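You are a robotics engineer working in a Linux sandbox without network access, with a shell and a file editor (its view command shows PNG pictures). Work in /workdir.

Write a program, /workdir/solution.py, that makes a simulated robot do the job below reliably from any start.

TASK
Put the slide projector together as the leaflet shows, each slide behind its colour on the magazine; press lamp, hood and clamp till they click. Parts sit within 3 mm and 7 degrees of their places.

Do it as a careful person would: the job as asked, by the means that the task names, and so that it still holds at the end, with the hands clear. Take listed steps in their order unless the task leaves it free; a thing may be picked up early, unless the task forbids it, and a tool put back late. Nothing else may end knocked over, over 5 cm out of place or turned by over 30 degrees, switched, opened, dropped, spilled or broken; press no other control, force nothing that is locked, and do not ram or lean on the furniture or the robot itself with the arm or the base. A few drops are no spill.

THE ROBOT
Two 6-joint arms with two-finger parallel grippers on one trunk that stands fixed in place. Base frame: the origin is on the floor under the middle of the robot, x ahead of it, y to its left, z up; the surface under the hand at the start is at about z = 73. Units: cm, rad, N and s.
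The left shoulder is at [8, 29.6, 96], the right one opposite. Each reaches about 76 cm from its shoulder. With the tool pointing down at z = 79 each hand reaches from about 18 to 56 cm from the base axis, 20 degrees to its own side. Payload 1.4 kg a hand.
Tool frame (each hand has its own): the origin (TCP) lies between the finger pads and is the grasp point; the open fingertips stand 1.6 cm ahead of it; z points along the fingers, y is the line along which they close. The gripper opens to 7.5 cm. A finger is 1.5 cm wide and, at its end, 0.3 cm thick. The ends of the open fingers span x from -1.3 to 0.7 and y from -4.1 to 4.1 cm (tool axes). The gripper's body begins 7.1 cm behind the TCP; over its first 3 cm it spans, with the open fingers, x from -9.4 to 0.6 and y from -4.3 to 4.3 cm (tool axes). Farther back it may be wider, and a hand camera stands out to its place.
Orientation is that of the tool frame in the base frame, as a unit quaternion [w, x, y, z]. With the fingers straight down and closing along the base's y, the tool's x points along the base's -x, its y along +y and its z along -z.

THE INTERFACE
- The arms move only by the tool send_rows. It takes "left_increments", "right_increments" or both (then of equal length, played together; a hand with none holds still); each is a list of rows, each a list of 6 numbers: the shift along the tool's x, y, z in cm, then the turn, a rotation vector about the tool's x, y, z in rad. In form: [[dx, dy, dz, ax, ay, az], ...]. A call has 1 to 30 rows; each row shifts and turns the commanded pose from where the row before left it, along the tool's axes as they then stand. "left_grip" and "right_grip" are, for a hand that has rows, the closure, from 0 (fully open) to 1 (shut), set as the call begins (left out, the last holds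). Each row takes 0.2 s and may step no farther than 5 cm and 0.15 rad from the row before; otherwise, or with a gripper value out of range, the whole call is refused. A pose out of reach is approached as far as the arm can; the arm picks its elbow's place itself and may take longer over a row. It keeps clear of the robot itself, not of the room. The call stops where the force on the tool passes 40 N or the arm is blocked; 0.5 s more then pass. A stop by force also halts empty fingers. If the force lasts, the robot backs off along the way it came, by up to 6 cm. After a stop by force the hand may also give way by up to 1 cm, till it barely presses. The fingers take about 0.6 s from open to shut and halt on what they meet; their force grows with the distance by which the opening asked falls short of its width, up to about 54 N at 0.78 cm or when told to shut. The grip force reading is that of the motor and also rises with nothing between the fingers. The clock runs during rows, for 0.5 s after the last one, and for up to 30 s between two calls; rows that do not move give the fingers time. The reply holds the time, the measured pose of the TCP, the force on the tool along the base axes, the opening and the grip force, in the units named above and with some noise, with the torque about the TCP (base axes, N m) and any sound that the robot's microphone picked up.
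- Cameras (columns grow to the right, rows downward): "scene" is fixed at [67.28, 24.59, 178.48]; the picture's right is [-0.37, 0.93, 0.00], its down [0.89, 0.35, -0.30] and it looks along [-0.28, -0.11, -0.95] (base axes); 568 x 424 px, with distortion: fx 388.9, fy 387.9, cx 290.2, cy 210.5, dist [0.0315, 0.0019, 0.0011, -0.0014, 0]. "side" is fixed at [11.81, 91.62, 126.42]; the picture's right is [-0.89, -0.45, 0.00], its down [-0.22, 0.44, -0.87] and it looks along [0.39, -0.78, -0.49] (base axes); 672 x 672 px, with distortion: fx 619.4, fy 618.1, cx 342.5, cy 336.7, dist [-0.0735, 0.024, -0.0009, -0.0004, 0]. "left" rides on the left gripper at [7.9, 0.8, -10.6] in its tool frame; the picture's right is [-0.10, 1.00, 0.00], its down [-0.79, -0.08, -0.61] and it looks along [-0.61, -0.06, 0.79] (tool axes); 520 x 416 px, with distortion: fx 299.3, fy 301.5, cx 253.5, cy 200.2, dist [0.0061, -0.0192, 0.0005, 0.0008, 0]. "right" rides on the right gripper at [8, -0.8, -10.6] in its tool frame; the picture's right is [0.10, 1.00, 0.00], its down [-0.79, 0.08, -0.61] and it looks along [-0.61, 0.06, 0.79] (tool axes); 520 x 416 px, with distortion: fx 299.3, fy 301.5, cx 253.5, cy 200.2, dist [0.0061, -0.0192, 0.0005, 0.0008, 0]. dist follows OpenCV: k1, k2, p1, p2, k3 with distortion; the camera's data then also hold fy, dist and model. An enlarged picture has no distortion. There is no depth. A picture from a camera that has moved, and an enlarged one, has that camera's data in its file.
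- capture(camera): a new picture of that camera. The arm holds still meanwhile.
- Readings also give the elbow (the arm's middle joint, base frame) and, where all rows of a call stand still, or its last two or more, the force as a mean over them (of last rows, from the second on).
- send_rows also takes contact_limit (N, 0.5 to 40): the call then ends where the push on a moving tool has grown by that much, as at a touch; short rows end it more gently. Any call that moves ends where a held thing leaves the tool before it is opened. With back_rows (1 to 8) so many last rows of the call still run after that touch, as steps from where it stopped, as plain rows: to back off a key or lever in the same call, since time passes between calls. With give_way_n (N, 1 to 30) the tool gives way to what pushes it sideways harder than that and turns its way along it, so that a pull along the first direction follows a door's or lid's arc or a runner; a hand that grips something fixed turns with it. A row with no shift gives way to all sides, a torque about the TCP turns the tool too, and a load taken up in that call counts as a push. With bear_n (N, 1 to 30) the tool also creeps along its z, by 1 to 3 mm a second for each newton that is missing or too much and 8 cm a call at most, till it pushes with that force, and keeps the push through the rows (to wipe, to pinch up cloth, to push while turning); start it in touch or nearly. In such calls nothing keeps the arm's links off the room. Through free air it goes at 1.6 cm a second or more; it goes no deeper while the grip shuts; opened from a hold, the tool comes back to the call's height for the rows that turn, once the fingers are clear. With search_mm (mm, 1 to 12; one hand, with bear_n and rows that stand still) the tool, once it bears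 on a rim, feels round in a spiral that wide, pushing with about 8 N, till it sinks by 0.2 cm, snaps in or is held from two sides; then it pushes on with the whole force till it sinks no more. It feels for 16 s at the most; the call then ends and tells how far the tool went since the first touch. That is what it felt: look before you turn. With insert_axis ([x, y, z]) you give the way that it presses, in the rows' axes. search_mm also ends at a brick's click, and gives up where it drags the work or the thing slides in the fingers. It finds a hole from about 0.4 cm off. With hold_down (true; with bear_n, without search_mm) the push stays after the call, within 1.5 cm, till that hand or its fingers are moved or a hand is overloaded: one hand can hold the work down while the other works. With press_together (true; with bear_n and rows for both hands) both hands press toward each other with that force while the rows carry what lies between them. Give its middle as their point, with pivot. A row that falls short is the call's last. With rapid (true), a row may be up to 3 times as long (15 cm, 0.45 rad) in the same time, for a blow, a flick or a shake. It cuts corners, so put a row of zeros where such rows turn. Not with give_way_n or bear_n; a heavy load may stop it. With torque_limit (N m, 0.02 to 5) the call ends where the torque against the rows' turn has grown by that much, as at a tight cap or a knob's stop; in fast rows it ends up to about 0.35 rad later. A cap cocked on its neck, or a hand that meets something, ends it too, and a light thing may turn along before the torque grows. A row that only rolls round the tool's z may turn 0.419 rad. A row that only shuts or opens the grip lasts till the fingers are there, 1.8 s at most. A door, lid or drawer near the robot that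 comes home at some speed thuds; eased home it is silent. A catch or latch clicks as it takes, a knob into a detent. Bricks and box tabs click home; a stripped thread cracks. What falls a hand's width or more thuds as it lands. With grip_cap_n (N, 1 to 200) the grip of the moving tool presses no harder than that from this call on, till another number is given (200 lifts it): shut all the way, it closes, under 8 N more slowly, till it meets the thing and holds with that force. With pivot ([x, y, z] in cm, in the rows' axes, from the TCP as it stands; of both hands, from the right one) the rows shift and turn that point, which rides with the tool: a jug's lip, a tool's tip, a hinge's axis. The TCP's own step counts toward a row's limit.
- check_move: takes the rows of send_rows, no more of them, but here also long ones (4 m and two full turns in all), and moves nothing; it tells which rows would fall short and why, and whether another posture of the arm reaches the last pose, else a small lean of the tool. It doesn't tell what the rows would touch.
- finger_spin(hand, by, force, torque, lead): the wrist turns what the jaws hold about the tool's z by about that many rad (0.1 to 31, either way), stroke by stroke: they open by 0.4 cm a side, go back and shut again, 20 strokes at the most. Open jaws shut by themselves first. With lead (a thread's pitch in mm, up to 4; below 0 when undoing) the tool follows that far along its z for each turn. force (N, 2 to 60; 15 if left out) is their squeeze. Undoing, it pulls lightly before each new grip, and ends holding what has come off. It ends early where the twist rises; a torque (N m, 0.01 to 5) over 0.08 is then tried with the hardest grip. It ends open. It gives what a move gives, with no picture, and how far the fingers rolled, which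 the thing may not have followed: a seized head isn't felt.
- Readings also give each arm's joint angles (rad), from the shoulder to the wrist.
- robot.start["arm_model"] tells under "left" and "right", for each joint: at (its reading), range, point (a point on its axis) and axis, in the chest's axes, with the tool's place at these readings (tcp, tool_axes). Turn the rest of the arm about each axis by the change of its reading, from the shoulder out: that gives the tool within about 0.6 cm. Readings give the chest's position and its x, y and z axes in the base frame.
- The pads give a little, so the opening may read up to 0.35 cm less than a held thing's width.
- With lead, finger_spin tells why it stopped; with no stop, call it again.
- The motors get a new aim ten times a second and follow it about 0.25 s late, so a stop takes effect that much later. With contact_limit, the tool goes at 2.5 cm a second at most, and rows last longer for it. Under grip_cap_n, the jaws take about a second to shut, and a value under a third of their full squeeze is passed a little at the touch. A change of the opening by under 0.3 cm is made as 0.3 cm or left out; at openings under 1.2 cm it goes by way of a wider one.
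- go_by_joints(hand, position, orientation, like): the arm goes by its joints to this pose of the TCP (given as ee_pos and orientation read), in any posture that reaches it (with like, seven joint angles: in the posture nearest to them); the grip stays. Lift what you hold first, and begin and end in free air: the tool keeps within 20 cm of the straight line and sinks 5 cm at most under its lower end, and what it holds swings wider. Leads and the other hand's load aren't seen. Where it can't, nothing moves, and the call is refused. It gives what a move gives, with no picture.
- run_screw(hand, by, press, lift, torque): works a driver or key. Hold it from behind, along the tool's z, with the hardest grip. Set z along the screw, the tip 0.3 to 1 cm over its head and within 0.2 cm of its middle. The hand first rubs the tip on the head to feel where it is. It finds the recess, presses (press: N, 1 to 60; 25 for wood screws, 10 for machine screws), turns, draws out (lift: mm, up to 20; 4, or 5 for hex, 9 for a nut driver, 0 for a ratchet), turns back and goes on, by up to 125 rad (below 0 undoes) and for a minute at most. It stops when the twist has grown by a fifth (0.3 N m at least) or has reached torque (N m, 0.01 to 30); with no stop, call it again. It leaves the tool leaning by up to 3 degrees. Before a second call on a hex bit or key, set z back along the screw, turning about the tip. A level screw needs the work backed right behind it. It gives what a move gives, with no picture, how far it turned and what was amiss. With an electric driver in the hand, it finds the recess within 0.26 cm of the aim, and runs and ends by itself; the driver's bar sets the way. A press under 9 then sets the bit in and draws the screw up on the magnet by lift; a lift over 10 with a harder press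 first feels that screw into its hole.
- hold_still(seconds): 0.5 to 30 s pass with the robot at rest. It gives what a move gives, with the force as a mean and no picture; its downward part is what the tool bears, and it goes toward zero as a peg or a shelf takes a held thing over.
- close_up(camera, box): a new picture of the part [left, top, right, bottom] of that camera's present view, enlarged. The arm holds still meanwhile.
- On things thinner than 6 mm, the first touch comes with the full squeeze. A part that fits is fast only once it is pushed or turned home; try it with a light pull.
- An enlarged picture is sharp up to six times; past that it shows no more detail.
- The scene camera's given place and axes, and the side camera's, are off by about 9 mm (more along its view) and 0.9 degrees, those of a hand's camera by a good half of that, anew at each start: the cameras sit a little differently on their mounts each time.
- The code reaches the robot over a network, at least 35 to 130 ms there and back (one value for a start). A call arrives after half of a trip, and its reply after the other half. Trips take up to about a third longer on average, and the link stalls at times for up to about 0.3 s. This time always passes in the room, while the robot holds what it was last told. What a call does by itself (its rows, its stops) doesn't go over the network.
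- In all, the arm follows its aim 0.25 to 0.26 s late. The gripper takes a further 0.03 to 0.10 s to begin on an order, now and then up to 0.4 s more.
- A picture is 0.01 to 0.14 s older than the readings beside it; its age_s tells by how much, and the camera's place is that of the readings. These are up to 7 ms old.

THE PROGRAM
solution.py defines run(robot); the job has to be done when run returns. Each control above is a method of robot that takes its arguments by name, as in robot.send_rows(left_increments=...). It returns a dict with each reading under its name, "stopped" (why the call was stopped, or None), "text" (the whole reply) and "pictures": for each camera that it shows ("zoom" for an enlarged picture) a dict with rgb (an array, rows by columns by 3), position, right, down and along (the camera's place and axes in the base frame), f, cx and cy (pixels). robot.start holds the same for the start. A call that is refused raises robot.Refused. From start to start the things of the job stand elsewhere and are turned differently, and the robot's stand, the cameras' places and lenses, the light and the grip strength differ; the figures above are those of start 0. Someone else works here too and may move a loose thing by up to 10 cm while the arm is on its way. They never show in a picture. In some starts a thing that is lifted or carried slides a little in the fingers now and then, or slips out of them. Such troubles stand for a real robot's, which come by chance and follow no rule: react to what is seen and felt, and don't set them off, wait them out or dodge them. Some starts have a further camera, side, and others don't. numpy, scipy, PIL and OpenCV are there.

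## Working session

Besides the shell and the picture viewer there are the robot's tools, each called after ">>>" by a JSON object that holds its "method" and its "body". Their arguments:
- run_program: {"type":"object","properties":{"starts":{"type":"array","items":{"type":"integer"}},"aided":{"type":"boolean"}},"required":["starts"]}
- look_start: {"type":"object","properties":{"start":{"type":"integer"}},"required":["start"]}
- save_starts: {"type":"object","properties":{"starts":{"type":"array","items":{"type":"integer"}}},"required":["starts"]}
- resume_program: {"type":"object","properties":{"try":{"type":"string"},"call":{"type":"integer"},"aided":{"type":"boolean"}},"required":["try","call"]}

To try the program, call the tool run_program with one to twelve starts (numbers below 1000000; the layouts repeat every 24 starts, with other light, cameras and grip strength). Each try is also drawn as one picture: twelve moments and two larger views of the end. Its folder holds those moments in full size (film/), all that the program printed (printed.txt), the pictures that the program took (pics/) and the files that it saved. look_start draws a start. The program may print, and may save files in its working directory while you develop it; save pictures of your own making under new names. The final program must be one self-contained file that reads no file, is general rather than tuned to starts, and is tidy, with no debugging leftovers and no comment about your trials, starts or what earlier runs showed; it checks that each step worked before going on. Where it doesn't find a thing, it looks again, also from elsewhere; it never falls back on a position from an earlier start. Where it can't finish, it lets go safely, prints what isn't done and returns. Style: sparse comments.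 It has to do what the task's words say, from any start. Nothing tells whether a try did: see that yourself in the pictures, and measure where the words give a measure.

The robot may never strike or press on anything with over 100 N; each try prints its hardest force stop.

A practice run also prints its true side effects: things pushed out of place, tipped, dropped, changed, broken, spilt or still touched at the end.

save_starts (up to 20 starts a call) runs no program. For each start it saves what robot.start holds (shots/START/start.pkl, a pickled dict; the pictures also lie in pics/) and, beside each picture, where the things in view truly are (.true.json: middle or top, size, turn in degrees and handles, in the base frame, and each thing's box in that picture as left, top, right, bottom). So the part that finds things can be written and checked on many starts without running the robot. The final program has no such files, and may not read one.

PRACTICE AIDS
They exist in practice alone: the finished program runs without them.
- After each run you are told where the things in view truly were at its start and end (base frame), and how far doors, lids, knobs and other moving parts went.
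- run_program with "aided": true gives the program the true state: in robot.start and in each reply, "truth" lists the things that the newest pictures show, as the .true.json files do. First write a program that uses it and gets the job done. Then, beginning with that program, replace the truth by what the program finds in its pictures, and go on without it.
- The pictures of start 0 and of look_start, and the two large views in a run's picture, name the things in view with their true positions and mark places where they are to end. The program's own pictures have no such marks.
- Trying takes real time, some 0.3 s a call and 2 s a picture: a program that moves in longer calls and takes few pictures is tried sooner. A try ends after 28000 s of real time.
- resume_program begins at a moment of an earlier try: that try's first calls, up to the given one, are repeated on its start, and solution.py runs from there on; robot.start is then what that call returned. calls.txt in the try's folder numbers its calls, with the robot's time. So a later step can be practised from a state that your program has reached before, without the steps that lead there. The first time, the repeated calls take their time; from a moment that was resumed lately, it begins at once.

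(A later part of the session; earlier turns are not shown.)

```bash
cd /workdir && cat src/models.py src/see.py
```

```text
COLOURS = {
    'unknown': (110, 110, 110), 'glass': (130, 125, 110), 'table': (62, 92, 76), 'wood': (165, 128, 80), 'deck': (108, 114, 122),
    'dark': (50, 50, 53), 'finger': (62, 62, 62), 'china': (215, 212, 198), 'cream': (190, 183, 158), 'beige': (165, 152, 118),
    'steel': (170, 170, 168), 'brass': (150, 110, 35), 'bulb': (175, 178, 165), 'scarlet': (165, 55, 45), 'filter': (60, 125, 72),
    'paper': (200, 196, 184), 'red': (175, 45, 45), 'orange': (215, 110, 40), 'yellow': (210, 175, 50), 'green': (50, 135, 70),
    'blue': (45, 90, 170), 'purple': (110, 55, 140), 'white': (205, 200, 192),
}
PAINTS = {name: k for k, name in enumerate(COLOURS)}


def projector_model(p):
    deck, y = p['deck'], p['axis']
    out = [rounded(-13.5, 13.5, -8.8, 8.8, 0, deck, p['corner'], p['fillet'], 'deck', steps=6)]
    for name in ('mirror', 'c1', 'filter', 'c2'):
        x, half = p[name], p['w_' + name.strip('12')]
        wall, top, cut = p['wall'], deck + p['post'], p['cut']
        out.append(box(x - half, x + half, y - p['half'], y + p['half'], deck, deck + p['bar'], 'dark'))
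        for s in (-1, 1):
            inner = y + s * p['half']
            out.append(bevelled(x - half - wall, x + half + wall, inner, inner + s * wall, deck, top, p['cutz'], (0, 0, cut, 0), 'dark'))
            for t in (-1, 1):
                out.append(bevelled(x + t * half, x + t * (half + wall), y + s * p['lip'], inner, deck, top, p['cutz'], (cut, 0, 0, 0), 'dark'))
    x, top = p['socket'], deck + p['socket_h']
    out.append(lathe([(deck, p['socket_r']), (top - p['socket_c'], p['socket_r']), (top, p['socket_r'] - p['socket_c'])], 'china', centre=(x, y)))
    out.append(lathe([(top, p['mouth']), (top + 0.005, p['mouth'])], 'glass', centre=(x, y)))
    x0, x1, w = p['gate'] - p['gate_t'], p['gate'] + p['gate_t'], p['gate_w']
    out += [rounded(x0, x1, y - w, y + w, deck, deck + p['gate_lo'], 0.12, 0.12, 'dark'), rounded(x0, x1, y - w, y + w, deck + p['gate_hi'], 9.6, 0.12, 0.12, 'dark')]
    out += [rounded(x0, x1, *sorted((y + s * p['gate_in'], y + s * w)), deck + p['gate_lo'], deck + p['gate_hi'], 0.12, 0.12, 'dark') for s in (-1, 1)]
    x = p['cradle']
    for s in (-1, 1):
        out.append(box(x - p['cr_xi'], x + p['cr_xi'], y + s * p['cr_yi'], y + s * p['cr_yo'], deck, deck + p['cr_side'], 'deck'))
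        for t in (-1, 1):
            out.append(bevelled(x + t * p['cr_xi'], x + t * p['cr_xo'], y + s * p['cr_yi'], y + s * p['cr_yo'], deck, deck + p['cr_post'], p['cr_cz'], (p['cr_cx'], p['cr_cx2'], p['cr_cy'], 0), 'deck'))
            outline = [(y, deck), (y + s * p['cr_yi'], deck), (y + s * p['cr_yi'], deck + p['cr_v1']), (y, deck + p['cr_v0'])]
            out.append(prism(np.array(outline), x + t * p['cr_xi'], x + t * p['cr_xo'], 'deck', 0))
    for n, paint, cy in (('rim', 'deck', y), ('well', 'dark', p['well_y'])):
        cx, a, b, t, h, c, cz = [p[n + k] for k in ('_x', '_a', '_b', '_t', '_h', '_c', '_cz')]
        for s in (-1, 1):
            out.append(bevelled(cx + s * a, cx + s * (a + t), cy - b - t, cy + b + t, deck, deck + h, cz, (c, 0, 0, 0), paint))
            out.append(bevelled(cx - a, cx + a, cy + s * b, cy + s * (b + t), deck, deck + h, cz, (0, 0, c, 0), paint))
    for s in (-1, 1):
        for v in (p['screw_y0'], p['screw_y1']):
            out.append(lathe([(deck, p['screw_r']), (deck + 0.05, p['screw_r'])], 'steel', centre=(s * p['screw_x'], v)))
    return Model(out)


P_PROJ = dict(deck=2.4, axis=4.0, corner=1.5, fillet=.35, mirror=-11.2, c1=-5.2, filter=-3.0, c2=-0.8, w_mirror=.4, w_c=.45, w_filter=.25, wall=.3, post=2.8, cut=.2, cutz=.25,
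              half=2.55, lip=2.1, bar=1.0, socket=-8.2, socket_h=1.6, socket_r=1.4, socket_c=.06, mouth=.95, gate=2.5, gate_t=.4, gate_w=3.2, gate_lo=1.8, gate_hi=5.6, gate_in=1.8,
              cradle=8.5, cr_xi=1.3, cr_xo=2.1, cr_yi=2.0, cr_yo=2.7, cr_side=2.0, cr_post=3.3, cr_cz=.3, cr_cx=.2, cr_cx2=.1, cr_cy=.2, cr_v1=1.9, cr_v0=1.6,
              rim_x=-5.85, rim_a=6.7, rim_b=3.8, rim_t=.4, rim_h=.7, rim_c=.25, rim_cz=.3, well_x=.9, well_y=-4.9, well_a=5.75, well_b=2.9, well_t=.4, well_h=.7, well_c=.25, well_cz=.3,
              screw_x=12.4, screw_y0=-7.7, screw_y1=-1.45, screw_r=.22)
TABLE = Model([box(-100, 100, -100, 100, -1, 0, 'table', 'none')])
P_PROJ = dict(deck=3.0, axis=4.0, corner=1.2, fillet=.25, mirror=-11.0, c1=-5.0, filter=-2.8, c2=-0.6, w_mirror=.38, w_c=.48, w_filter=.28, wall=.26, post=2.8, cut=.11, cutz=.2,
              half=2.58, lip=2.15, bar=.8, socket=-8.1, socket_h=1.4, socket_r=1.41, socket_c=.01, mouth=.95, gate=2.6, gate_t=.4, gate_w=3.2, gate_lo=1.5, gate_hi=5.1, gate_in=1.8,
              cradle=8.4, cr_xi=1.28, cr_xo=2.11, cr_yi=1.96, cr_yo=2.71, cr_side=2.3, cr_post=3.5, cr_cz=.22, cr_cx=.19, cr_cx2=.19, cr_cy=.17, cr_v1=1.4, cr_v0=1.4,
              rim_x=-5.7, rim_a=6.67, rim_b=3.77, rim_t=.4, rim_h=.6, rim_c=.22, rim_cz=.24, well_x=1., well_y=-4.8, well_a=5.72, well_b=2.9, well_t=.41, well_h=.7, well_c=.22, well_cz=.24,
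              screw_x=12.4, screw_y0=-7.7, screw_y1=-1.43, screw_r=.22)


def magazine_model(p):
    a, b, h, t, floor = p['a'], p['b'], 2.6, p['t'], p['floor']
    out = [box(-a + t, a - t, -b + t, b - t, 0, floor, 'beige')]
    for s in (-1, 1):
        out.append(box(s * (a - p['te']), s * a, -b, b, 0, h, 'beige'))
        out.append(bevelled(-a + p['te'], a - p['te'], s * (b - t), s * b, 0, h, p['wz'], (0, 0, p['wc'], 0), 'beige'))
        for k in range(8):
            x0, x1 = (k - 4) * p['pitch'] + p['slot'], (k - 3) * p['pitch'] - p['slot']
            x0, x1 = (-a + p['te'] if k == 0 else x0), (a - p['te'] if k == 7 else x1)
            out.append(bevelled(x0, x1, s * p['rib'], s * (b - t), floor, p['rib_h'], p['cz'], (p['c'] * (k > 0), p['c'] * (k < 7), 0, 0), 'beige'))
    out.append(rounded(a - 0.2, a + p['tab'], -p['tab_w'], p['tab_w'], p['tab0'], p['tab1'], 0.15, 0.15, 'dark'))
    for k, colour in enumerate(('green', 'red', 'white', 'blue', 'yellow', 'purple', 'orange')):
        x = (k - 3) * p['pitch']
        out.append(box(x - p['lab'], x + p['lab'], -b - 0.01, -b, p['lab0'], p['lab1'], colour))
    return Model(out)


P_MAG = dict(a=5.65, b=2.83, t=.25, te=.3, floor=.3, wz=.2, wc=.1, pitch=1.5, slot=.23, rib=1.95, rib_h=2.6, cz=.25, c=.15, tab=1.45, tab_w=1., tab0=1., tab1=2., lab=.55, lab0=1.1, lab1=2.3)


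def lens_model(p):
    x0, x1 = -3.85, p['end']
    return Model([lathe([(x0, p['rr'] - p['c']), (x0 + p['c'], p['rr']), (p['x0'], p['rr'])], 'dark', 0), lathe([(p['x0'], p['rb']), (p['x1'], p['rb'])], 'steel', 0),
                  lathe([(p['x1'], p['rf']), (x1 - p['c2'], p['rf']), (x1, p['rf'] - p['c2'])], 'dark', 0), lathe([(p['s0'], p['rs']), (p['s1'], p['rs'])], 'scarlet', 0)])


P_LENS = dict(end=3.85, rr=2.15, c=.15, c2=.15, x0=-2.7, x1=1.7, rb=1.9, rf=2.18, rs=2.2, s0=2.55, s1=2.85)


def hood_model(p):
    a, b, h = 6.6, p['b'], p['h']
    out = [box(-a, a, -b, b, 0, h, 'cream'), rounded(p['x0'], p['x1'], -p['w'], p['w'], h, p['top'], p['r'], p['r'], 'dark', foot=False)]
    out.append(lathe([(a, p['hole']), (a + 0.01, p['hole'])], 'glass', 0, (0, p['hole_z'])))
    for s in (-1, 1):
        for k in range(9):
            x = p['v0'] + k * p['vp']
            out.append(box(x - p['vw'], x + p['vw'], s * b, s * (b + 0.01), p['vz0'], p['vz1'], 'dark'))
    return Model(out)


P_HOOD = dict(b=3.7, h=7.0, x0=-4.7, x1=3.1, w=1.5, top=8.6, r=.25, hole=1.9, hole_z=3.3, v0=-5.1, vp=.7, vw=.11, vz0=2.3, vz1=5.3)


def lamp_model(p):
    return Model([lathe([(0, p['rb'] - p['cb']), (p['cb'], p['rb']), (p['z0'], p['rb'])], 'brass'), lathe([(p['z0'], p['rn']), (p['z1'], p['r']), (p['z2'], p['r'])], 'bulb', edges='outline'),
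                  lathe([(p['z2'], p['r']), (p['z3'], p['r']), (p['z4'], p['r4']), (6.0, p['r5'])], 'dark', edges='outline'), lathe([(p['z2'], p['r']), (p['z2'] + .01, p['r'] + .002)], 'dark')])


P_LAMP = dict(rb=.72, cb=.12, z0=1.5, rn=.78, z1=2.0, r=1.1, z2=4.85, z3=5.3, z4=5.75, r4=.9, r5=.5)


def clamp_model(p):
    out = [rounded(-p['a'], p['a'], -p['b'], p['b'], p['z'], p['top'], 0.15, 0.15, 'scarlet')]
    for s in (-1, 1):
        out.append(bevelled(-p['a'], p['a'], s * p['i'], s * p['o'], p['z'], 0, p['cz'], (p['cx'], p['cx'], p['ci'], 0.0), 'scarlet'))
    return Model(out)


P_CLAMP = dict(a=1.2, b=2.7, z=2.9, top=3.5, i=2.0, o=2.7, cz=.25, cx=.15, ci=.15)


def plate_model(p, paint='dark'):
    return Model([box(-p['t'], p['t'], -p['a'], p['a'], -2.5, 2.5, paint), lathe([(-p['t'] - .01, p['r']), (p['t'] + .01, p['r'])], 'glass', 0)])


def holder(x, y, half, p):
    out = []
    for s in (-1, 1):
        out.append(box(x - half - p['wall'], x + half + p['wall'], y + s * p['half'], y + s * (p['half'] + p['wall']), 0.8, p['post'], 'wood'))
        out += [box(x + t * half, x + t * (half + p['wall']), y + s * p['lip'], y + s * p['half'], 0.8, p['post'], 'wood') for t in (-1, 1)]
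    return out


def tray_model(p, side):
    out = [prism(rectangle(-p['a'], p['a'], -p['b'], p['b'], p['r'], 6), 0, p['h'], 'wood')]
    if side == 'left':
        for x, half in ((-7.5, .38), (-2.5, .48), (2.5, .48), (7.5, .28)):
            out += holder(x + p['dx'], p['y'], half, p)
        out.append(lathe([(0.8, p['ring']), (p['ring_h'], p['ring'])], 'wood', centre=(p['ring_x'], p['ring_y'])))
        out.append(lathe([(p['ring_h'], .95), (p['ring_h'] + .005, .95)], 'glass', centre=(p['ring_x'], p['ring_y'])))
    else:
        for k in range(7):
            out += holder(3.0 * (k - 3) + p['dx'], p['y'], .23, p)
        for s in (-1, 1):
            x0, x1 = p['cx'] + s * p['xi'], p['cx'] + s * p['xo']
            out.append(box(x0, x1, p['cy'] - p['yi'], p['cy'] + p['yi'], 0.8, p['bed'], 'wood'))
            out += [box(x0, x1, p['cy'] + t * p['yi'], p['cy'] + t * p['yo'], 0.8, p['top'], 'wood') for t in (-1, 1)]
    return Model(out)


P_TRAY = dict(a=10.5, b=14.75, r=1., h=.8, y=-10.7, dx=0, wall=.26, half=2.58, lip=2.15, post=2.3, ring=1.4, ring_h=2.1, ring_x=5., ring_y=-.7, cx=-4.4, cy=9.3, xi=1.3, xo=2.1, yi=1.96, yo=2.6, bed=1.4, top=3.4)


import cv2
from scipy.ndimage import gaussian_filter1d, maximum_filter1d

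TONE = np.log(np.array(list(COLOURS.values())) + 25.0)
VAGUE = np.isin(list(COLOURS), ('unknown', 'glass', 'steel'))


def moved(T, delta, pivot):
    """T shifted by delta[:3] and turned by delta[3:] about the world point pivot."""
    R = rot(delta[3:])
    return frame(R, pivot + delta[:3] - R @ pivot) @ T


def sample(image, uv):
    flat = uv.reshape(-1, 2).astype(np.float32)
    flat = np.concatenate([flat, np.zeros((-len(flat) % 512, 2), np.float32)]).reshape(-1, 512, 2)
    out = cv2.remap(image, flat[..., 0], flat[..., 1], cv2.INTER_LINEAR, borderMode=cv2.BORDER_REPLICATE)
    return out.reshape(-1, *image.shape[2:])[:uv.size // 2].reshape(*uv.shape[:-1], *image.shape[2:])


class View:
    """An undistorted picture with the pose of its camera."""

    def __init__(self, picture, pose):
        self.rgb, self.pose = picture['rgb'], pose
        self.f, self.c = float(picture['f']), np.array([picture['cx'], picture['cy']], float)
        self.size = np.array(self.rgb.shape[1::-1])
        self.log = np.log(cv2.GaussianBlur(self.rgb.astype(np.float32), (0, 0), 0.8) + 25)

    @property
    def eye(self):
        return self.pose[:3, 3]

    def depth(self, P):
        return (P - self.eye) @ self.pose[:3, 2]

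    def project(self, P):
        Q = (P - self.eye) @ self.pose[:3, :3]
        return Q[..., :2] / np.maximum(Q[..., 2:], 1e-3) * self.f + self.c

    def rays(self, uv):
        return unit(np.concatenate([(uv - self.c) / self.f, np.ones(uv.shape[:-1] + (1,))], -1)) @ self.pose[:3, :3].T

    def holds(self, uv, margin=3):
        return ((uv >= margin) & (uv <= self.size - 1 - margin)).all(-1)

    def cast(self, uv, scene):
        return cast(self.eye, self.rays(uv), scene)


class Edges:
    """Points along the edges of a model that a view should show, with the step in colour expected at each."""

    def __init__(self, view, model, T, others=(), spacing=6.0, limit=900, gap=1.5):
        eye = apply(inv(T), view.eye)
        f1, f2 = ((eye - model.a) * model.n1).sum(1) > 0, ((eye - model.a) * model.n2).sum(1) > 0
        A, B = apply(T, model.a), apply(T, model.b)
        index = np.flatnonzero(((f1 != f2) | (model.crease & f1)) & (view.depth(A) > 1) & (view.depth(B) > 1))
        length = np.minimum(np.linalg.norm(view.project(A[index]) - view.project(B[index]), axis=1), 2000)
        ends = np.cumsum(length)
        at = np.arange(spacing / 2, ends[-1] if len(ends) else 0, spacing)
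        k = np.searchsorted(ends, at)
        index, part = index[k], 1 - (ends[k] - at) / length[k]
        P = A[index] + (B - A)[index] * part[:, None]
        keep = np.flatnonzero(view.holds(view.project(P), 5))
        keep = keep[np.linspace(0, len(keep) - 1, min(len(keep), 2 * limit)).astype(int)]
        self.index, self.part, self.model = index[keep], part[keep], model
        P, uv, normal = self.place(view, T)
        n = len(P)
        reach, which, solid, paint, facing = [x.reshape(2, n, *x.shape[1:]) for x in view.cast(np.concatenate([uv - gap * normal, uv + gap * normal]), [(model, T), *others])]
        distance = np.linalg.norm(P - view.eye, axis=1)
        slack = 0.03 + 8 * gap * distance / view.f
        own = (which == 0) & (solid == model.owner[self.index]) & (np.abs(reach - distance) < slack)
        seen = own.any(0) & (reach > distance - slack).all(0)
        tone = TONE[paint] + 0.22 * (facing[..., 2:] - 1) * (which >= 0)[..., None]
        step = tone[1] - tone[0]
        size = np.linalg.norm(step, axis=1) / np.sqrt(3)
        vague = VAGUE[paint].any(0)
        same = (paint[0] == paint[1]) & ~vague
        seen &= ~(same & ((facing[0] * facing[1]).sum(1) > 0.9))
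        self.weight = np.where(same, 0.4, np.where(vague, 0.7, 1.0))
        self.step = np.where((~vague & ~same & (size > 0.2))[:, None], step / (3 * size[:, None] ** 2 + 1e-9) ** 0.5, 0)
        self.paint, self.own = paint.T, own.T
        keep = np.flatnonzero(seen)
        self.select(keep[np.linspace(0, len(keep) - 1, min(len(keep), limit)).astype(int)])

    def select(self, keep):
        for name in ('index', 'part', 'weight', 'step', 'paint', 'own'):
            setattr(self, name, getattr(self, name)[keep])

    def place(self, view, T, model=None):
        model = model or self.model
        A, B = model.a[self.index], model.b[self.index]
        P = apply(T, A + (B - A) * self.part[:, None])
        uv = view.project(P)
        t = view.project(P + 0.01 * unit(B - A) @ T[:3, :3].T) - uv
        return P, uv, unit(np.column_stack([-t[:, 1], t[:, 0]]) + 1e-12)

    def profiles(self, view, uv, normal, reach):
        """How much each place along the normals, out to reach pixels, looks like the expected edge (0 to 1)."""
        offsets = np.arange(-reach - 1, reach + 2)[None, :, None] * normal[:, None]
        along = 2.0 * np.column_stack([normal[:, 1], -normal[:, 0]])[:, None]
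        left, middle, right = [sample(view.log, uv[:, None] + offsets + s * along) for s in (-1, 0, 1)]
        mean = (left + middle + right) / 3
        strength = self.strength((mean[:, 2:] - mean[:, :-2]) / 2, (right - left)[:, 1:-1] / 4)
        return strength * view.holds(uv[:, None] + offsets[:, 1:-1], 1)

    def strength(self, across, along):
        signed = np.einsum('nkc,nc->nk', across, self.step.astype(np.float32))
        free = ~self.step.any(1)[:, None]
        g = np.where(free, np.sqrt((across ** 2).sum(-1)), signed) - 0.6 * np.sqrt((along ** 2).sum(-1)) - 0.004
        g = np.maximum(g, 0)
        return g / (g + 0.05)


def jacobian(view, P, normal, pivot):
    Q = (P - view.eye) @ view.pose[:3, :3]
    g = np.column_stack([normal, -(normal * Q[:, :2]).sum(1) / Q[:, 2]]) * (view.f / Q[:, 2:]) @ view.pose[:3, :3].T
    return np.hstack([g, np.cross(P - pivot, g)])


def peaks(profile, count=3):
    """Sub-pixel places and heights of the highest peaks of each profile."""
    a, b, c = profile[:, :-2], profile[:, 1:-1], profile[:, 2:]
    height = np.where((b >= a) & (b > c), b, 0)
    place = np.arange(b.shape[1]) - (b.shape[1] - 1) / 2 + np.clip(0.5 * (a - c) / np.minimum(a - 2 * b + c, -1e-6), -0.5, 0.5)
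    best = np.argsort(-height, 1)[:, :count]
    return np.take_along_axis(place, best, 1), np.take_along_axis(height, best, 1)


def nearest(place, height, predicted, width):
    fit = height * np.exp(-0.5 * ((place - predicted[:, None]) / width) ** 2)
    k = fit.argmax(1)[:, None]
    return np.take_along_axis(place, k, 1)[:, 0], np.take_along_axis(fit, k, 1)[:, 0]


def spread(shift_cm, turn_deg):
    """A diagonal covariance from standard deviations of position and of rotation."""
    return np.diag(np.concatenate([np.broadcast_to(shift_cm, 3), np.radians(np.broadcast_to(turn_deg, 3))]) ** 2)


class Fit:
    def __init__(self, pose, cov, support, count):
        self.pose, self.cov, self.support, self.count = pose, cov, support, count


def settle(J, place, height, weight, info, offset, delta, widths):
    """Robust linear fit of a small motion to edge candidates, narrowing as it goes."""
    for width in widths:
        found, trust = nearest(place, height, J @ delta, width)
        w = weight * trust / max(width, 1.0) ** 2
        H = (J.T * w) @ J + info
        delta = np.linalg.solve(H, (J.T * w) @ found - info @ offset)
    return delta, H, nearest(place, height, J @ delta, 1.3)[1]


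def fit(view, model, T, cov, others=(), pivot=None, start=None, rounds=3, search=True, spacing=5.0):
    """Pose of a model from its edges in a view, given a guess T with covariance cov (shift, then turn about pivot)."""
    pivot = apply(T, model.centre) if pivot is None else pivot
    info, rng = np.linalg.inv(cov), np.random.default_rng(0)
    now = T if start is None else start
    result = Fit(now, cov, 0.0, 0)
    for step in range(rounds):
        edges = Edges(view, model, now, others, spacing)
        if len(edges.index) < 12:
            break
        centre = apply(now @ inv(T), pivot)
        offset = np.concatenate([centre - pivot, rotvec(now @ inv(T))])
        P, uv, normal = edges.place(view, now)
        J = jacobian(view, P, normal, centre)
        weight = edges.weight * min(1.0, 250 / edges.weight.sum()) * 1.5
        if step == 0 and search:
            sigma = np.percentile(np.sqrt(((J @ cov) * J).sum(1)), 80)
            reach = int(np.clip(3 * sigma, 5, 48))
            profile = edges.profiles(view, uv, normal, reach)
            place, height = peaks(profile, 3 + reach // 5)
            width = float(np.clip(sigma / 5, 1.2, 3.0))
            wide = gaussian_filter1d(maximum_filter1d(profile, 2 * int(width) + 1, axis=1), width * 0.7, axis=1)
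            wide = (wide - wide.mean(1, keepdims=True)) * edges.weight[:, None]
            some = np.linspace(0, len(J) - 1, min(len(J), 300)).astype(int)
            tries = rng.multivariate_normal(np.zeros(6), cov, 1500) * rng.uniform(0.3, 1.5, (1500, 1))
            for scale in (0.25, 0.0):
                at = np.clip(np.rint(tries @ J[some].T).astype(int) + reach, 0, 2 * reach)
                best = tries[np.argsort(-wide[some, at].sum(1))[:30 if scale else 8]]
                tries = np.vstack([best, np.repeat(best, 30, 0) + scale * rng.multivariate_normal(np.zeros(6), cov, 30 * len(best))])
            found = [settle(J, place, height, weight, info, offset, d, (1.6 * width, 1.2 * width, width, 1.5, 1.2)) for d in [np.zeros(6), *best]]
            delta, H, trust = max(found, key=lambda x: weight @ x[2] - 0.5 * (x[0] + offset) @ info @ (x[0] + offset))
        else:
            place, height = peaks(edges.profiles(view, uv, normal, 6))
            delta, H, trust = settle(J, place, height, weight, info, offset, np.zeros(6), (2.5, 2.0, 1.5, 1.2, 1.0, 1.0))
        now = moved(now, delta, centre)
        result = Fit(now, np.linalg.inv(H), float(edges.weight @ trust / edges.weight.sum()), len(J))
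        if step and np.abs(J @ delta).max() < 1.0:
            break
    return result
```

```bash
cd /workdir && cat dev.py lib.py ba.py m_parts.py mont.py; cat layout.txt | head -80
```

```text
import sys, json, pickle, glob, os
sys.path.insert(0, '/workdir/src')
import numpy as np, cv2
np.set_printoptions(precision=3, suppress=True, linewidth=170)
from kin import *
def loadpic(path):
    path = path.replace('.png', '')
    d = {k: np.array(v) if isinstance(v, list) else v for k, v in json.load(open(path + '.json')).items()}
    d['rgb'] = cv2.imread(path + '.png')[:, :, ::-1].copy()
    return d
def loadlog(run):
    out = []
    with open(run + '/log.pkl', 'rb') as f:
        while True:
            try: out.append(pickle.load(f))
            except EOFError: return out
def camT(p): return frame(Rot.from_matrix(np.stack([p['right'], p['down'], p['along']], 1)).as_matrix(), p['position'])
def pproj(p, P, T=None):
    Q = apply(inv(camT(p) if T is None else T), P)
    return Q[..., :2] / Q[..., 2:] * p['f'] + [p['cx'], p['cy']]
def rect(p, F, u0, u1, v0, v1, s=50, T=None, gamma=.7, grid=1):
    U, V = np.meshgrid(np.arange(u0, u1, 1 / s), np.arange(v1, v0, -1 / s))
    px = pproj(p, apply(F, np.stack([U, V, 0 * U], -1)), T).astype(np.float32)
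    im = cv2.remap(p['rgb'], px[..., 0], px[..., 1], cv2.INTER_CUBIC)[:, :, ::-1]
    im = (255 * (im / 255.) ** gamma).astype(np.uint8).copy()
    for u in np.arange(np.ceil(u0), u1, grid):
        for v in np.arange(np.ceil(v0), v1, grid):
            cv2.drawMarker(im, (int(round((u - u0) * s)), int(round((v1 - v) * s))), (0, 255, 255) if u and v else (0, 0, 255), cv2.MARKER_CROSS, 5)
        cv2.putText(im, '%d' % u, (int((u - u0) * s) - 5, 12), 0, .4, (255, 0, 255))
    for v in np.arange(np.ceil(v0), v1, grid): cv2.putText(im, '%d' % v, (2, int((v1 - v) * s) + 4), 0, .4, (255, 0, 255))
    return im
def tile(ims, cols):
    H = max(i.shape[0] for i in ims); W = max(i.shape[1] for i in ims)
    M = np.zeros((H * -(-len(ims) // cols), W * cols, 3), np.uint8)
    for k, i in enumerate(ims): M[k // cols * H:k // cols * H + i.shape[0], k % cols * W:k % cols * W + i.shape[1]] = i
    return M
from dev import *
for _f in ('shape', 'models', 'see'):
    exec(compile(open(f'/workdir/src/{_f}.py').read(), f'/workdir/src/{_f}.py', 'exec'))
def getview(path, T=None):
    p = loadpic(path); return View(p, camT(p) if T is None else T)
def draw(view, items, others=(), s=1.5, gamma=.7, flip=False, spacing=2.5, label=''):
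    im = cv2.resize((255 * (view.rgb[:, :, ::-1] / 255.) ** gamma).astype(np.uint8), None, fx=s, fy=s, interpolation=cv2.INTER_CUBIC)
    for k, (m, T) in enumerate(items):
        e = Edges(view, m, T, list(others) + [x for j, x in enumerate(items) if j != k], spacing, 6000, 1.0)
        uv = ((e.place(view, T)[1] + .5) * s - .5).round().astype(int)
        im[uv[:, 1], uv[:, 0]] = np.where(e.weight[:, None] > .5, [(0, 0, 255), (255, 0, 255), (255, 255, 0)][k % 3], (0, 255, 255))
    if flip: im = im[::-1, ::-1].copy()
    cv2.putText(im, label, (3, 12), 0, .45, (0, 255, 255), 1)
    return im
from lib import *
def bundle(build, p, views, poses, others, free, iters=6, widths=(4,3,2.5,2,1.5,1.2,1.0), psig=.3, verbose=True, spacing=3.):
    """views: list of View, poses: list of T. Fits params in `free` + one pose per view."""
    p = dict(p); p0 = dict(p); n = len(free)
    for it in range(iters):
        M = build(p); Ms = [build({**p, k: p[k] + .01}) for k in free]
        width = widths[min(it, len(widths) - 1)]
        data = []
        for v, T, o in zip(views, poses, others):
            e = Edges(v, M, T, o(T) if callable(o) else o, spacing, 2500)
            P, uv, nm = e.place(v, T); c = P.mean(0)
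            J = jacobian(v, P, nm, c)
            Jp = np.stack([((e.place(v, T, m)[1] - uv) * nm).sum(1) / .01 for m in Ms], 1)
            pl, h = peaks(e.profiles(v, uv, nm, int(3 * width + 2)), 4)
            data.append((np.hstack([Jp, J]), pl, h, e.weight, c))
        x = np.zeros(n + 6 * len(views))
        for sub in range(5):
            H = np.diag(np.concatenate([np.full(n, 1 / psig ** 2), np.tile([1, 1, 1, 400, 400, 400.], len(views))])); g = np.zeros(len(x))
            g[:n] = [(p0[k] - p[k]) / psig ** 2 for k in free]
            sup = []
            for i, (J, pl, h, w, c) in enumerate(data):
                ix = np.r_[0:n, n + 6 * i:n + 6 * i + 6]
                f, t = nearest(pl, h, J @ x[ix], width)
                ww = w * t / width ** 2 * .3
                H[np.ix_(ix, ix)] += (J.T * ww) @ J; g[ix] += (J.T * ww) @ f
                sup.append(w @ nearest(pl, h, J @ x[ix], 1.3)[1] / w.sum())
            x = np.linalg.solve(H, g)
        for k, d in zip(free, x): p[k] += d
        for i in range(len(views)): poses[i] = moved(poses[i], x[n + 6 * i:n + 6 * i + 6], data[i][4])
        if verbose: print(it, width, 'support', np.round(np.mean(sup), 3), np.round(np.min(sup), 2))
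    sd = np.sqrt(np.diag(np.linalg.inv(H)))[:n]
    print(', '.join(f'{k}={p[k]:.3f}' + ('?' if s > .02 else '') for k, s in zip(free, sd)))
    return p, poses
from ba import *
R='runs/008_start2/pics/'
def Y(d): return turn(EZ,np.radians(d))
tab=[(TABLE,shift(50,0,73))]
TR=shift(33.6,-32,73)@Y(-94)@shift(0,10.7,0); TL=shift(33.2,24.4,73)@Y(-89)@shift(0,10.7,0)
trays=[(tray_model(P_TRAY,'right'),TR),(tray_model(P_TRAY,'left'),TL)]
out={}
def do(name,build,p,T0,names,show,sig=(.5,2),fixed=(),cov=None):
    views=[getview(R+f'{n}_zoom') for n in names]
    M=build(p); oth=lambda T:[(m,T@inv(T0)@t) for m,t in tab+(trays if 'tray' not in name else [])]
    rs=[fit(v,M,T0,spread(*sig),oth(T0)) for v in views]; poses=[r.pose for r in rs]
    print(name,[round(r.support,2) for r in rs])
    for rep in range(2):
        p,poses=bundle(build,p,views,poses,[oth]*len(views),[k for k in p if k not in fixed],iters=6,widths=(6,4,3,2.5,2,1.5) if rep==0 else (3,2,1.5),verbose=False)
        M=build(p); rs=[fit(v,M,T,spread(.3,1.),oth(T)) for v,T in zip(views,poses)]; poses=[r.pose for r in rs]
    print([round(r.support,2) for r in rs])
    out[name]=(p,dict(zip(names,poses)))
    return [draw(views[i],[(M,poses[i])],oth(poses[i]),s=.9,flip=True,spacing=3,gamma=.85) for i in show]
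ims=[]
ims+=do('mag',magazine_model,P_MAG,shift(43.5,-33.1,73.8)@Y(-94)@shift(-.72,0,0),['039','044','049','053','058','006'],[0,1,3],fixed=('pitch',))
ims+=do('lens',lens_model,P_LENS,shift(53.8,-29.6,76.3)@Y(-94),['063','067','072','007'],[0,1],fixed=('end',))
ims+=do('hood',hood_model,P_HOOD,shift(57.6,25.6,73.8),['097','101','107','008'],[0,1,2],fixed=('b',))
ims+=do('lamp',lamp_model,P_LAMP,shift(30,4.7,74.1)@Y(0)@turn(EY,np.pi/2)@shift(0,0,-3),['136','141','009'],[0,1],sig=(.5,5),fixed=('r',))
ims+=do('cond',plate_model,dict(t=.4,a=2.5,r=2.0),shift(39.4,22.8,76.3)@Y(-172),['111','116','121'],[0,2])
cv2.imwrite('v/a.png',tile(ims,4))
pickle.dump(out,open('parts1.pkl','wb'))
import sys,cv2,numpy as np
# usage: mont.py out cols [flip] files...
out=sys.argv[1]; cols=int(sys.argv[2]); fs=sys.argv[3:]
flip=False; scale=1.0
while fs[0].startswith('-'):
    if fs[0]=='-f': flip=True
    else: scale=float(fs[0][2:])
    fs=fs[1:]
ims=[cv2.imread(f) for f in fs]
if flip: ims=[i[::-1,::-1].copy() for i in ims]
if scale!=1: ims=[cv2.resize(i,None,fx=scale,fy=scale,interpolation=cv2.INTER_AREA if scale<1 else cv2.INTER_CUBIC) for i in ims]
for i,f in zip(ims,fs): cv2.putText(i,f.split('/')[-1][:-4],(3,12),0,.4,(0,255,255),1)
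H=max(i.shape[0] for i in ims);W=max(i.shape[1] for i in ims)
rows=-(-len(ims)//cols)
M=np.zeros((H*rows,W*cols,3),np.uint8)
for k,i in enumerate(ims): M[k//cols*H:k//cols*H+i.shape[0],k%cols*W:k%cols*W+i.shape[1]]=i
cv2.imwrite(out,M)
--- 0 [31.15, 24.35, 96.03] [32.1, -9.13, 95.99] [0.01, -0.01, 96.01] ['scene', 'right', 'left', 'side'] [ 67.28  24.59 178.48] 388.9 (424, 568, 3) 299.3 (416, 520, 3)
    slide projector [50.6, 14.5, 77.8] [27.0, 17.6, 9.6] -94.0 0 
    lamp mirror [39.3, 53.4, 76.3] [0.6, 5.0, 5.0] -93.0 0 
    condenser [49.9, 51.7, 76.3] [1.5, 5.0, 5.0] 49.0 0 
    heat filter [38.6, 38.4, 76.3] [0.4, 5.0, 5.0] -93.0 0 
    condenser [44.2, 51.8, 76.3] [1.5, 5.0, 5.0] 1.0 0 
    projection lens [57.4, -8.5, 76.3] [7.7, 4.4, 4.4] -91.0 1 
    slide magazine [47.4, -12.6, 75.1] [12.8, 5.7, 2.6] -91.0 0 
    green slide [37.4, -12.2, 76.3] [0.3, 5.0, 5.0] -91.0 0 
    red slide [37.5, -3.2, 76.3] [0.3, 5.0, 5.0] -91.0 0 
    white slide [37.3, -21.2, 76.3] [0.3, 5.0, 5.0] -91.0 0 
    blue slide [37.4, -15.2, 76.3] [0.3, 5.0, 5.0] -91.0 0 
    yellow slide [37.5, -9.2, 76.3] [0.3, 5.0, 5.0] -91.0 0 
    purple slide [37.4, -18.2, 76.3] [0.3, 5.0, 5.0] -91.0 0 
    orange slide [37.5, -6.2, 76.3] [0.3, 5.0, 5.0] -91.0 0 
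    projector lamp [61.5, 29.6, 74.1] [2.2, 2.2, 6.0] 106.0 90 
    lamp hood [58.4, 47.9, 78.1] [13.2, 7.4, 8.6] -93.0 0 
--- 1 [30.92, 12.84, 96.06] [27.17, -44.64, 101.18] [0.0, 0.0, 95.99] ['scene', 'right', 'left', 'side'] [ 15.1   34.52 182.22] 450.1 (424, 568, 3) 299.3 (416, 520, 3)
    slide projector [49.2, 12.1, 77.8] [27.0, 17.6, 9.6] -98.0 0 
    lamp mirror [37.9, 47.2, 76.3] [0.6, 5.0, 5.0] -89.0 0 
    condenser [46.8, 39.5, 76.3] [1.5, 5.0, 5.0] 70.0 0 
    heat filter [38.2, 32.2, 76.3] [0.4, 5.0, 5.0] -89.0 0 
    condenser [48.4, 54.8, 73.7] [1.5, 5.0, 5.0] -66.0 91 
    projection lens [58.3, -3.9, 75.2] [7.7, 4.4, 4.4] -157.0 76 
    slide magazine [49.0, -18.3, 75.1] [12.8, 5.7, 2.6] -90.0 0 
    green slide [39.0, -18.0, 76.3] [0.3, 5.0, 5.0] -90.0 0 
    red slide [39.0, -9.0, 76.3] [0.3, 5.0, 5.0] -90.0 0 
    white slide [39.0, -27.0, 76.3] [0.3, 5.0, 5.0] -90.0 0 
    blue slide [39.0, -21.0, 76.3] [0.3, 5.0, 5.0] -90.0 0 
    yellow slide [39.0, -15.0, 76.3] [0.3, 5.0, 5.0] -90.0 0 
    purple slide [39.0, -24.0, 76.3] [0.3, 5.0, 5.0] -90.0 0 
    orange slide [39.0, -12.0, 76.3] [0.3, 5.0, 5.0] -90.0 0 
    projector lamp [48.4, 29.7, 74.9] [2.2, 2.2, 6.0] 92.0 90 
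    lamp hood [59.4, 36.4, 78.1] [13.2, 7.4, 8.6] -87.0 0 
--- 2 [27.07, 4.42, 96.26] [28.86, -26.84, 101.89] [-0.0, 0.0, 96.01] ['scene', 'right', 'left', 'side'] [ 54.71  -9.66 216.76] 568.4 (424, 568, 3) 299.3 (416, 520, 3)
    slide projector [46.5, -2.1, 77.8] [27.0, 17.6, 9.6] -92.0 0 
    lamp mirror [33.0, 31.9, 76.3] [0.6, 5.0, 5.0] -89.0 0 
    condenser [44.6, 26.5, 76.3] [1.5, 5.0, 5.0] 40.0 0 
    heat filter [33.4, 16.9, 76.3] [0.4, 5.0, 5.0] -89.0 0 
    condenser [39.4, 22.8, 76.3] [1.5, 5.0, 5.0] -172.0 0 
    projection lens [53.8, -29.6, 76.3] [7.7, 4.4, 4.4] -94.0 1 
    slide magazine [43.5, -33.1, 75.1] [12.8, 5.7, 2.6] -94.0 0 
    green slide [33.6, -32.0, 76.3] [0.3, 5.0, 5.0] -94.0 0 
    red slide [34.3, -23.0, 76.3] [0.3, 5.0, 5.0] -94.0 0 
    white slide [32.9, -41.0, 76.3] [0.3, 5.0, 5.0] -94.0 0 
    blue slide [33.4, -35.0, 76.3] [0.3, 5.0, 5.0] -94.0 0 
    yellow slide [33.8, -29.0, 76.3] [0.3, 5.0, 5.0] -94.0 0 
    purple slide [33.1, -38.0, 76.3] [0.3, 5.0, 5.0] -94.0 0 
    orange slide [34.1, -26.0, 76.3] [0.3, 5.0, 5.0] -94.0 0 
    projector lamp [30.0, 4.7, 74.1] [2.2, 2.2, 6.0] -95.0 90 
    lamp hood [57.6, 25.6, 78.1] [13.2, 7.4, 8.6] 0.0 0 
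--- 3 [24.72, 47.91, 99.92] [27.43, -44.49, 99.83] [-0.01, 0.01, 96.01] ['scene', 'right', 'left', 'side'] [ 28.32 -17.16 183.87] 361.9 (424, 568, 3) 299.3 (416, 520, 3)
    slide projector [49.5, 11.0, 77.8] [27.0, 17.6, 9.6] -90.0 0 
    lamp mirror [37.1, 47.4, 76.3] [0.6, 5.0, 5.0] -87.0 0 
    condenser [42.5, 48.4, 76.3] [1.5, 5.0, 5.0] 23.0 0 
    heat filter [37.9, 32.4, 76.3] [0.4, 5.0, 5.0] -87.0 0 
    condenser [39.0, 39.0, 76.3] [1.5, 5.0, 5.0] -171.0 0 
    projection lens [59.1, -5.0, 75.2] [7.7, 4.4, 4.4] -179.0 101 
    slide magazine [49.2, -18.1, 75.1] [12.8, 5.7, 2.6] -88.0 0 
    green slide [39.2, -18.1, 76.3] [0.3, 5.0, 5.0] -88.0 0 
    red slide [38.9, -9.1, 76.3] [0.3, 5.0, 5.0] -88.0 0 
    white slide [39.5, -27.1, 76.3] [0.3, 5.0, 5.0] -88.0 0 
    blue slide [39.3, -21.1, 76.3] [0.3, 5.0, 5.0] -88.0 0 
    yellow slide [39.1, -15.1, 76.3] [0.3, 5.0, 5.0] -88.0 0 
    purple slide [39.4, -24.1, 76.3] [0.3, 5.0, 5.0] -88.0 0 
    orange slide [39.0, -12.1, 76.3] [0.3, 5.0, 5.0] -88.0 0 
    projector lamp [47.3, 30.3, 74.9] [2.2, 2.2, 6.0] 3.0 90 
    lamp hood [58.8, 42.2, 78.1] [13.2, 7.4, 8.6] 81.0 0 
--- 4 [26.27, 45.77, 100.79] [25.95, -46.79, 99.73] [-0.01, -0.01, 96.0] ['scene', 'right', 'left', 'side'] [ 25.19   3.31 184.92] 420.0 (424, 568, 3) 299.3 (416, 520, 3)
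    slide projector [54.0, 6.6, 77.8] [27.0, 17.6, 9.6] -88.0 0 
    lamp mirror [43.4, 42.6, 76.3] [0.6, 5.0, 5.0] -94.0 0 
    condenser [46.7, 38.8, 76.3] [1.5, 5.0, 5.0] -88.0 0 
    heat filter [42.4, 27.6, 76.3] [0.4, 5.0, 5.0] -94.0 0 
    condenser [54.2, 42.0, 76.3] [1.5, 5.0, 5.0] -27.0 0 
    projection lens [66.7, -13.3, 75.8] [7.7, 4.4, 4.4] 155.0 15 
    slide magazine [52.6, -22.5, 75.1] [12.8, 5.7, 2.6] -88.0 0 
    green slide [42.6, -22.5, 76.3] [0.3, 5.0, 5.0] -88.0 0 
    red slide [42.4, -13.5, 76.3] [0.3, 5.0, 5.0] -88.0 0 
    white slide [42.8, -31.5, 76.3] [0.3, 5.0, 5.0] -88.0 0 
    blue slide [42.7, -25.5, 76.3] [0.3, 5.0, 5.0] -88.0 0 
```

View /workdir/start0/pics/000_scene.png

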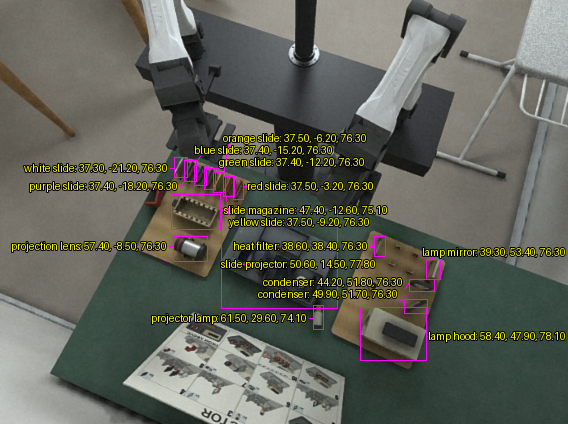

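```bash
cd /workdir && python mont.py v/a.png 4 -f -s0.8 runs/008_start2/pics/{039,049,063,067,077,081,086,091,097,101,107,111,116,127,132,136}_zoom.png; ls runs/008_start2 runs/008_start2/pics | head -150; cat e3.py
```

```text
runs/008_start2:
calls.txt
film
film.png
log.pkl
pics
printed.txt
solution.py

runs/008_start2/pics:
000_left.json
000_left.png
000_right.json
000_right.png
000_scene.json
000_scene.png
000_side.json
000_side.png
004_scene.json
004_scene.png
005_zoom.json
005_zoom.png
006_zoom.json
006_zoom.png
007_zoom.json
007_zoom.png
008_zoom.json
008_zoom.png
009_zoom.json
009_zoom.png
010_zoom.json
010_zoom.png
011_zoom.json
011_zoom.png
012_zoom.json
012_zoom.png
016_scene.json
016_scene.png
017_zoom.json
017_zoom.png
020_scene.json
020_scene.png
021_zoom.json
021_zoom.png
025_scene.json
025_scene.png
026_zoom.json
026_zoom.png
031_scene.json
031_scene.png
032_zoom.json
032_zoom.png
038_right.json
038_right.png
039_zoom.json
039_zoom.png
043_right.json
043_right.png
044_zoom.json
044_zoom.png
048_right.json
048_right.png
049_zoom.json
049_zoom.png
052_right.json
052_right.png
053_zoom.json
053_zoom.png
057_right.json
057_right.png
058_zoom.json
058_zoom.png
062_right.json
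062_right.png
063_zoom.json
063_zoom.png
066_right.json
066_right.png
067_zoom.json
067_zoom.png
071_right.json
071_right.png
072_zoom.json
072_zoom.png
076_right.json
076_right.png
077_zoom.json
077_zoom.png
080_right.json
080_right.png
081_zoom.json
081_zoom.png
085_right.json
085_right.png
086_zoom.json
086_zoom.png
090_right.json
090_right.png
091_zoom.json
091_zoom.png
096_left.json
096_left.png
097_zoom.json
097_zoom.png
100_left.json
100_left.png
101_zoom.json
101_zoom.png
106_left.json
106_left.png
107_zoom.json
107_zoom.png
110_left.json
110_left.png
111_zoom.json
111_zoom.png
115_left.json
115_left.png
116_zoom.json
116_zoom.png
120_left.json
120_left.png
121_zoom.json
121_zoom.png
126_left.json
126_left.png
127_zoom.json
127_zoom.png
131_left.json
131_left.png
132_zoom.json
132_zoom.png
135_left.json
135_left.png
136_zoom.json
136_zoom.png
140_left.json
140_left.png
141_zoom.json
141_zoom.png
147_right.json
147_right.png
168_right.json
168_right.png
171_scene.json
171_scene.png
def run(robot):
    x = X(robot)
    tr = {t['name']: t for t in robot.start['truth']}
    park = {'left': tool([22, 50, 100], 50), 'right': tool([22, -50, 100], -50)}
    for h in park: goj(x, h, park[h])
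    pic = x.cap('scene')
    for n in ('slide projector', 'slide magazine', 'projection lens', 'lamp hood', 'projector lamp', 'heat filter', 'green slide'): x.zoom('scene', pic, tr[n]['centre'], 130 if n == 'slide projector' else 95)
    x.zoom('scene', pic, [48, -46, 74], 95)
    h = 'right'
    for roll, g in ((0, 0), (0, 1), (90, 0), (-90, 0)):
        T = tool([62, -12, 98], 15, 90, 15) @ turn(EZ, np.radians(roll))
        goj(x, h, T); x.rows(h, [[0] * 6], grip=g); x.show(h, 'gripper')
        pic = x.cap('scene'); x.zoom('scene', pic, apply(T, [-2, 0, -8]), 130)
    goj(x, h, park[h]); x.rows(h, [[0] * 6], grip=0)
    def views(h, P, L):
        for yaw, tilt, a, dist in L:
            T = view(h, P, dist, yaw, tilt, a)
            if not ok(x, h, T):
                print('skip', h, P, yaw, tilt, T[:3, 3]); continue
            goj(x, h, T); x.rows(h, [[0] * 6]); x.show(h, str((P, yaw, tilt)))
            pic = x.cap(h); x.zoom(h, pic, P, 180)
    views('right', tr['slide magazine']['centre'], [(0, 0, 0, 24), (0, 35, 0, 24), (80, 0, 0, 24), (70, 25, 70, 24), (-70, 25, -70, 24)])
    views('right', tr['projection lens']['centre'], [(0, 15, 0, 23), (70, 20, 50, 24), (-70, 20, -50, 24)])
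    views('right', [48, -46, 74], [(-20, 10, -20, 22), (-90, 15, -90, 22), (60, 15, 60, 22)])
    views('right', tr['blue slide']['centre'], [(-60, 20, -60, 23)])
    goj(x, h, park[h])
    views('left', tr['lamp hood']['centre'], [(0, 20, 0, 30), (-70, 20, -50, 30), (70, 20, 50, 30)])
    views('left', [41, 24, 76], [(0, 10, 0, 24), (-70, 20, -70, 24), (70, 20, 70, 24)])
    views('left', tr['lamp mirror']['centre'], [(-70, 20, -70, 23), (70, 20, 70, 23)])
    views('left', tr['projector lamp']['centre'], [(0, 0, 0, 20), (-80, 10, -80, 20)])
    goj(x, 'left', park['left'])
    c = np.array(tr['slide projector']['centre']); yaw = tr['slide projector']['yaw']
    G = c + rot(EZ, np.radians(yaw)) @ [3.5, 4, 0]; G[2] = 82.4
    h = 'right'
    T = tool(G, yaw + 90, 20, yaw + 90)
    goj(x, h, shift(0, 0, 8) @ T); x.rows(h, [[0] * 6], grip=.6); x.go(h, T, step=1.5, contact_limit=8); x.show(h, 'at gate')
    x.cap(h)
    x.rows(h, [[0] * 6], grip=1); x.show(h, 'gripped')
    for i in range(8):
        x.rows(h, [list(T[:3, :3].T @ [-.5, -.5, 0]) + [0, 0, 0]] * 2 + [[0] * 6] * 2); x.show(h, 'drag')
    for i in range(8):
        x.rows(h, [[0, 0, 0] + list(T[:3, :3].T @ [0, 0, .06])] * 2 + [[0] * 6] * 2); x.show(h, 'turn'); print(x.r['right_moment'])
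    x.cap(h)
    x.rows(h, [[0] * 6], grip=.5); x.show(h, 'open')
    x.rows(h, [[0, 0, -3, 0, 0, 0]] * 3)
    x.cap('scene')
```

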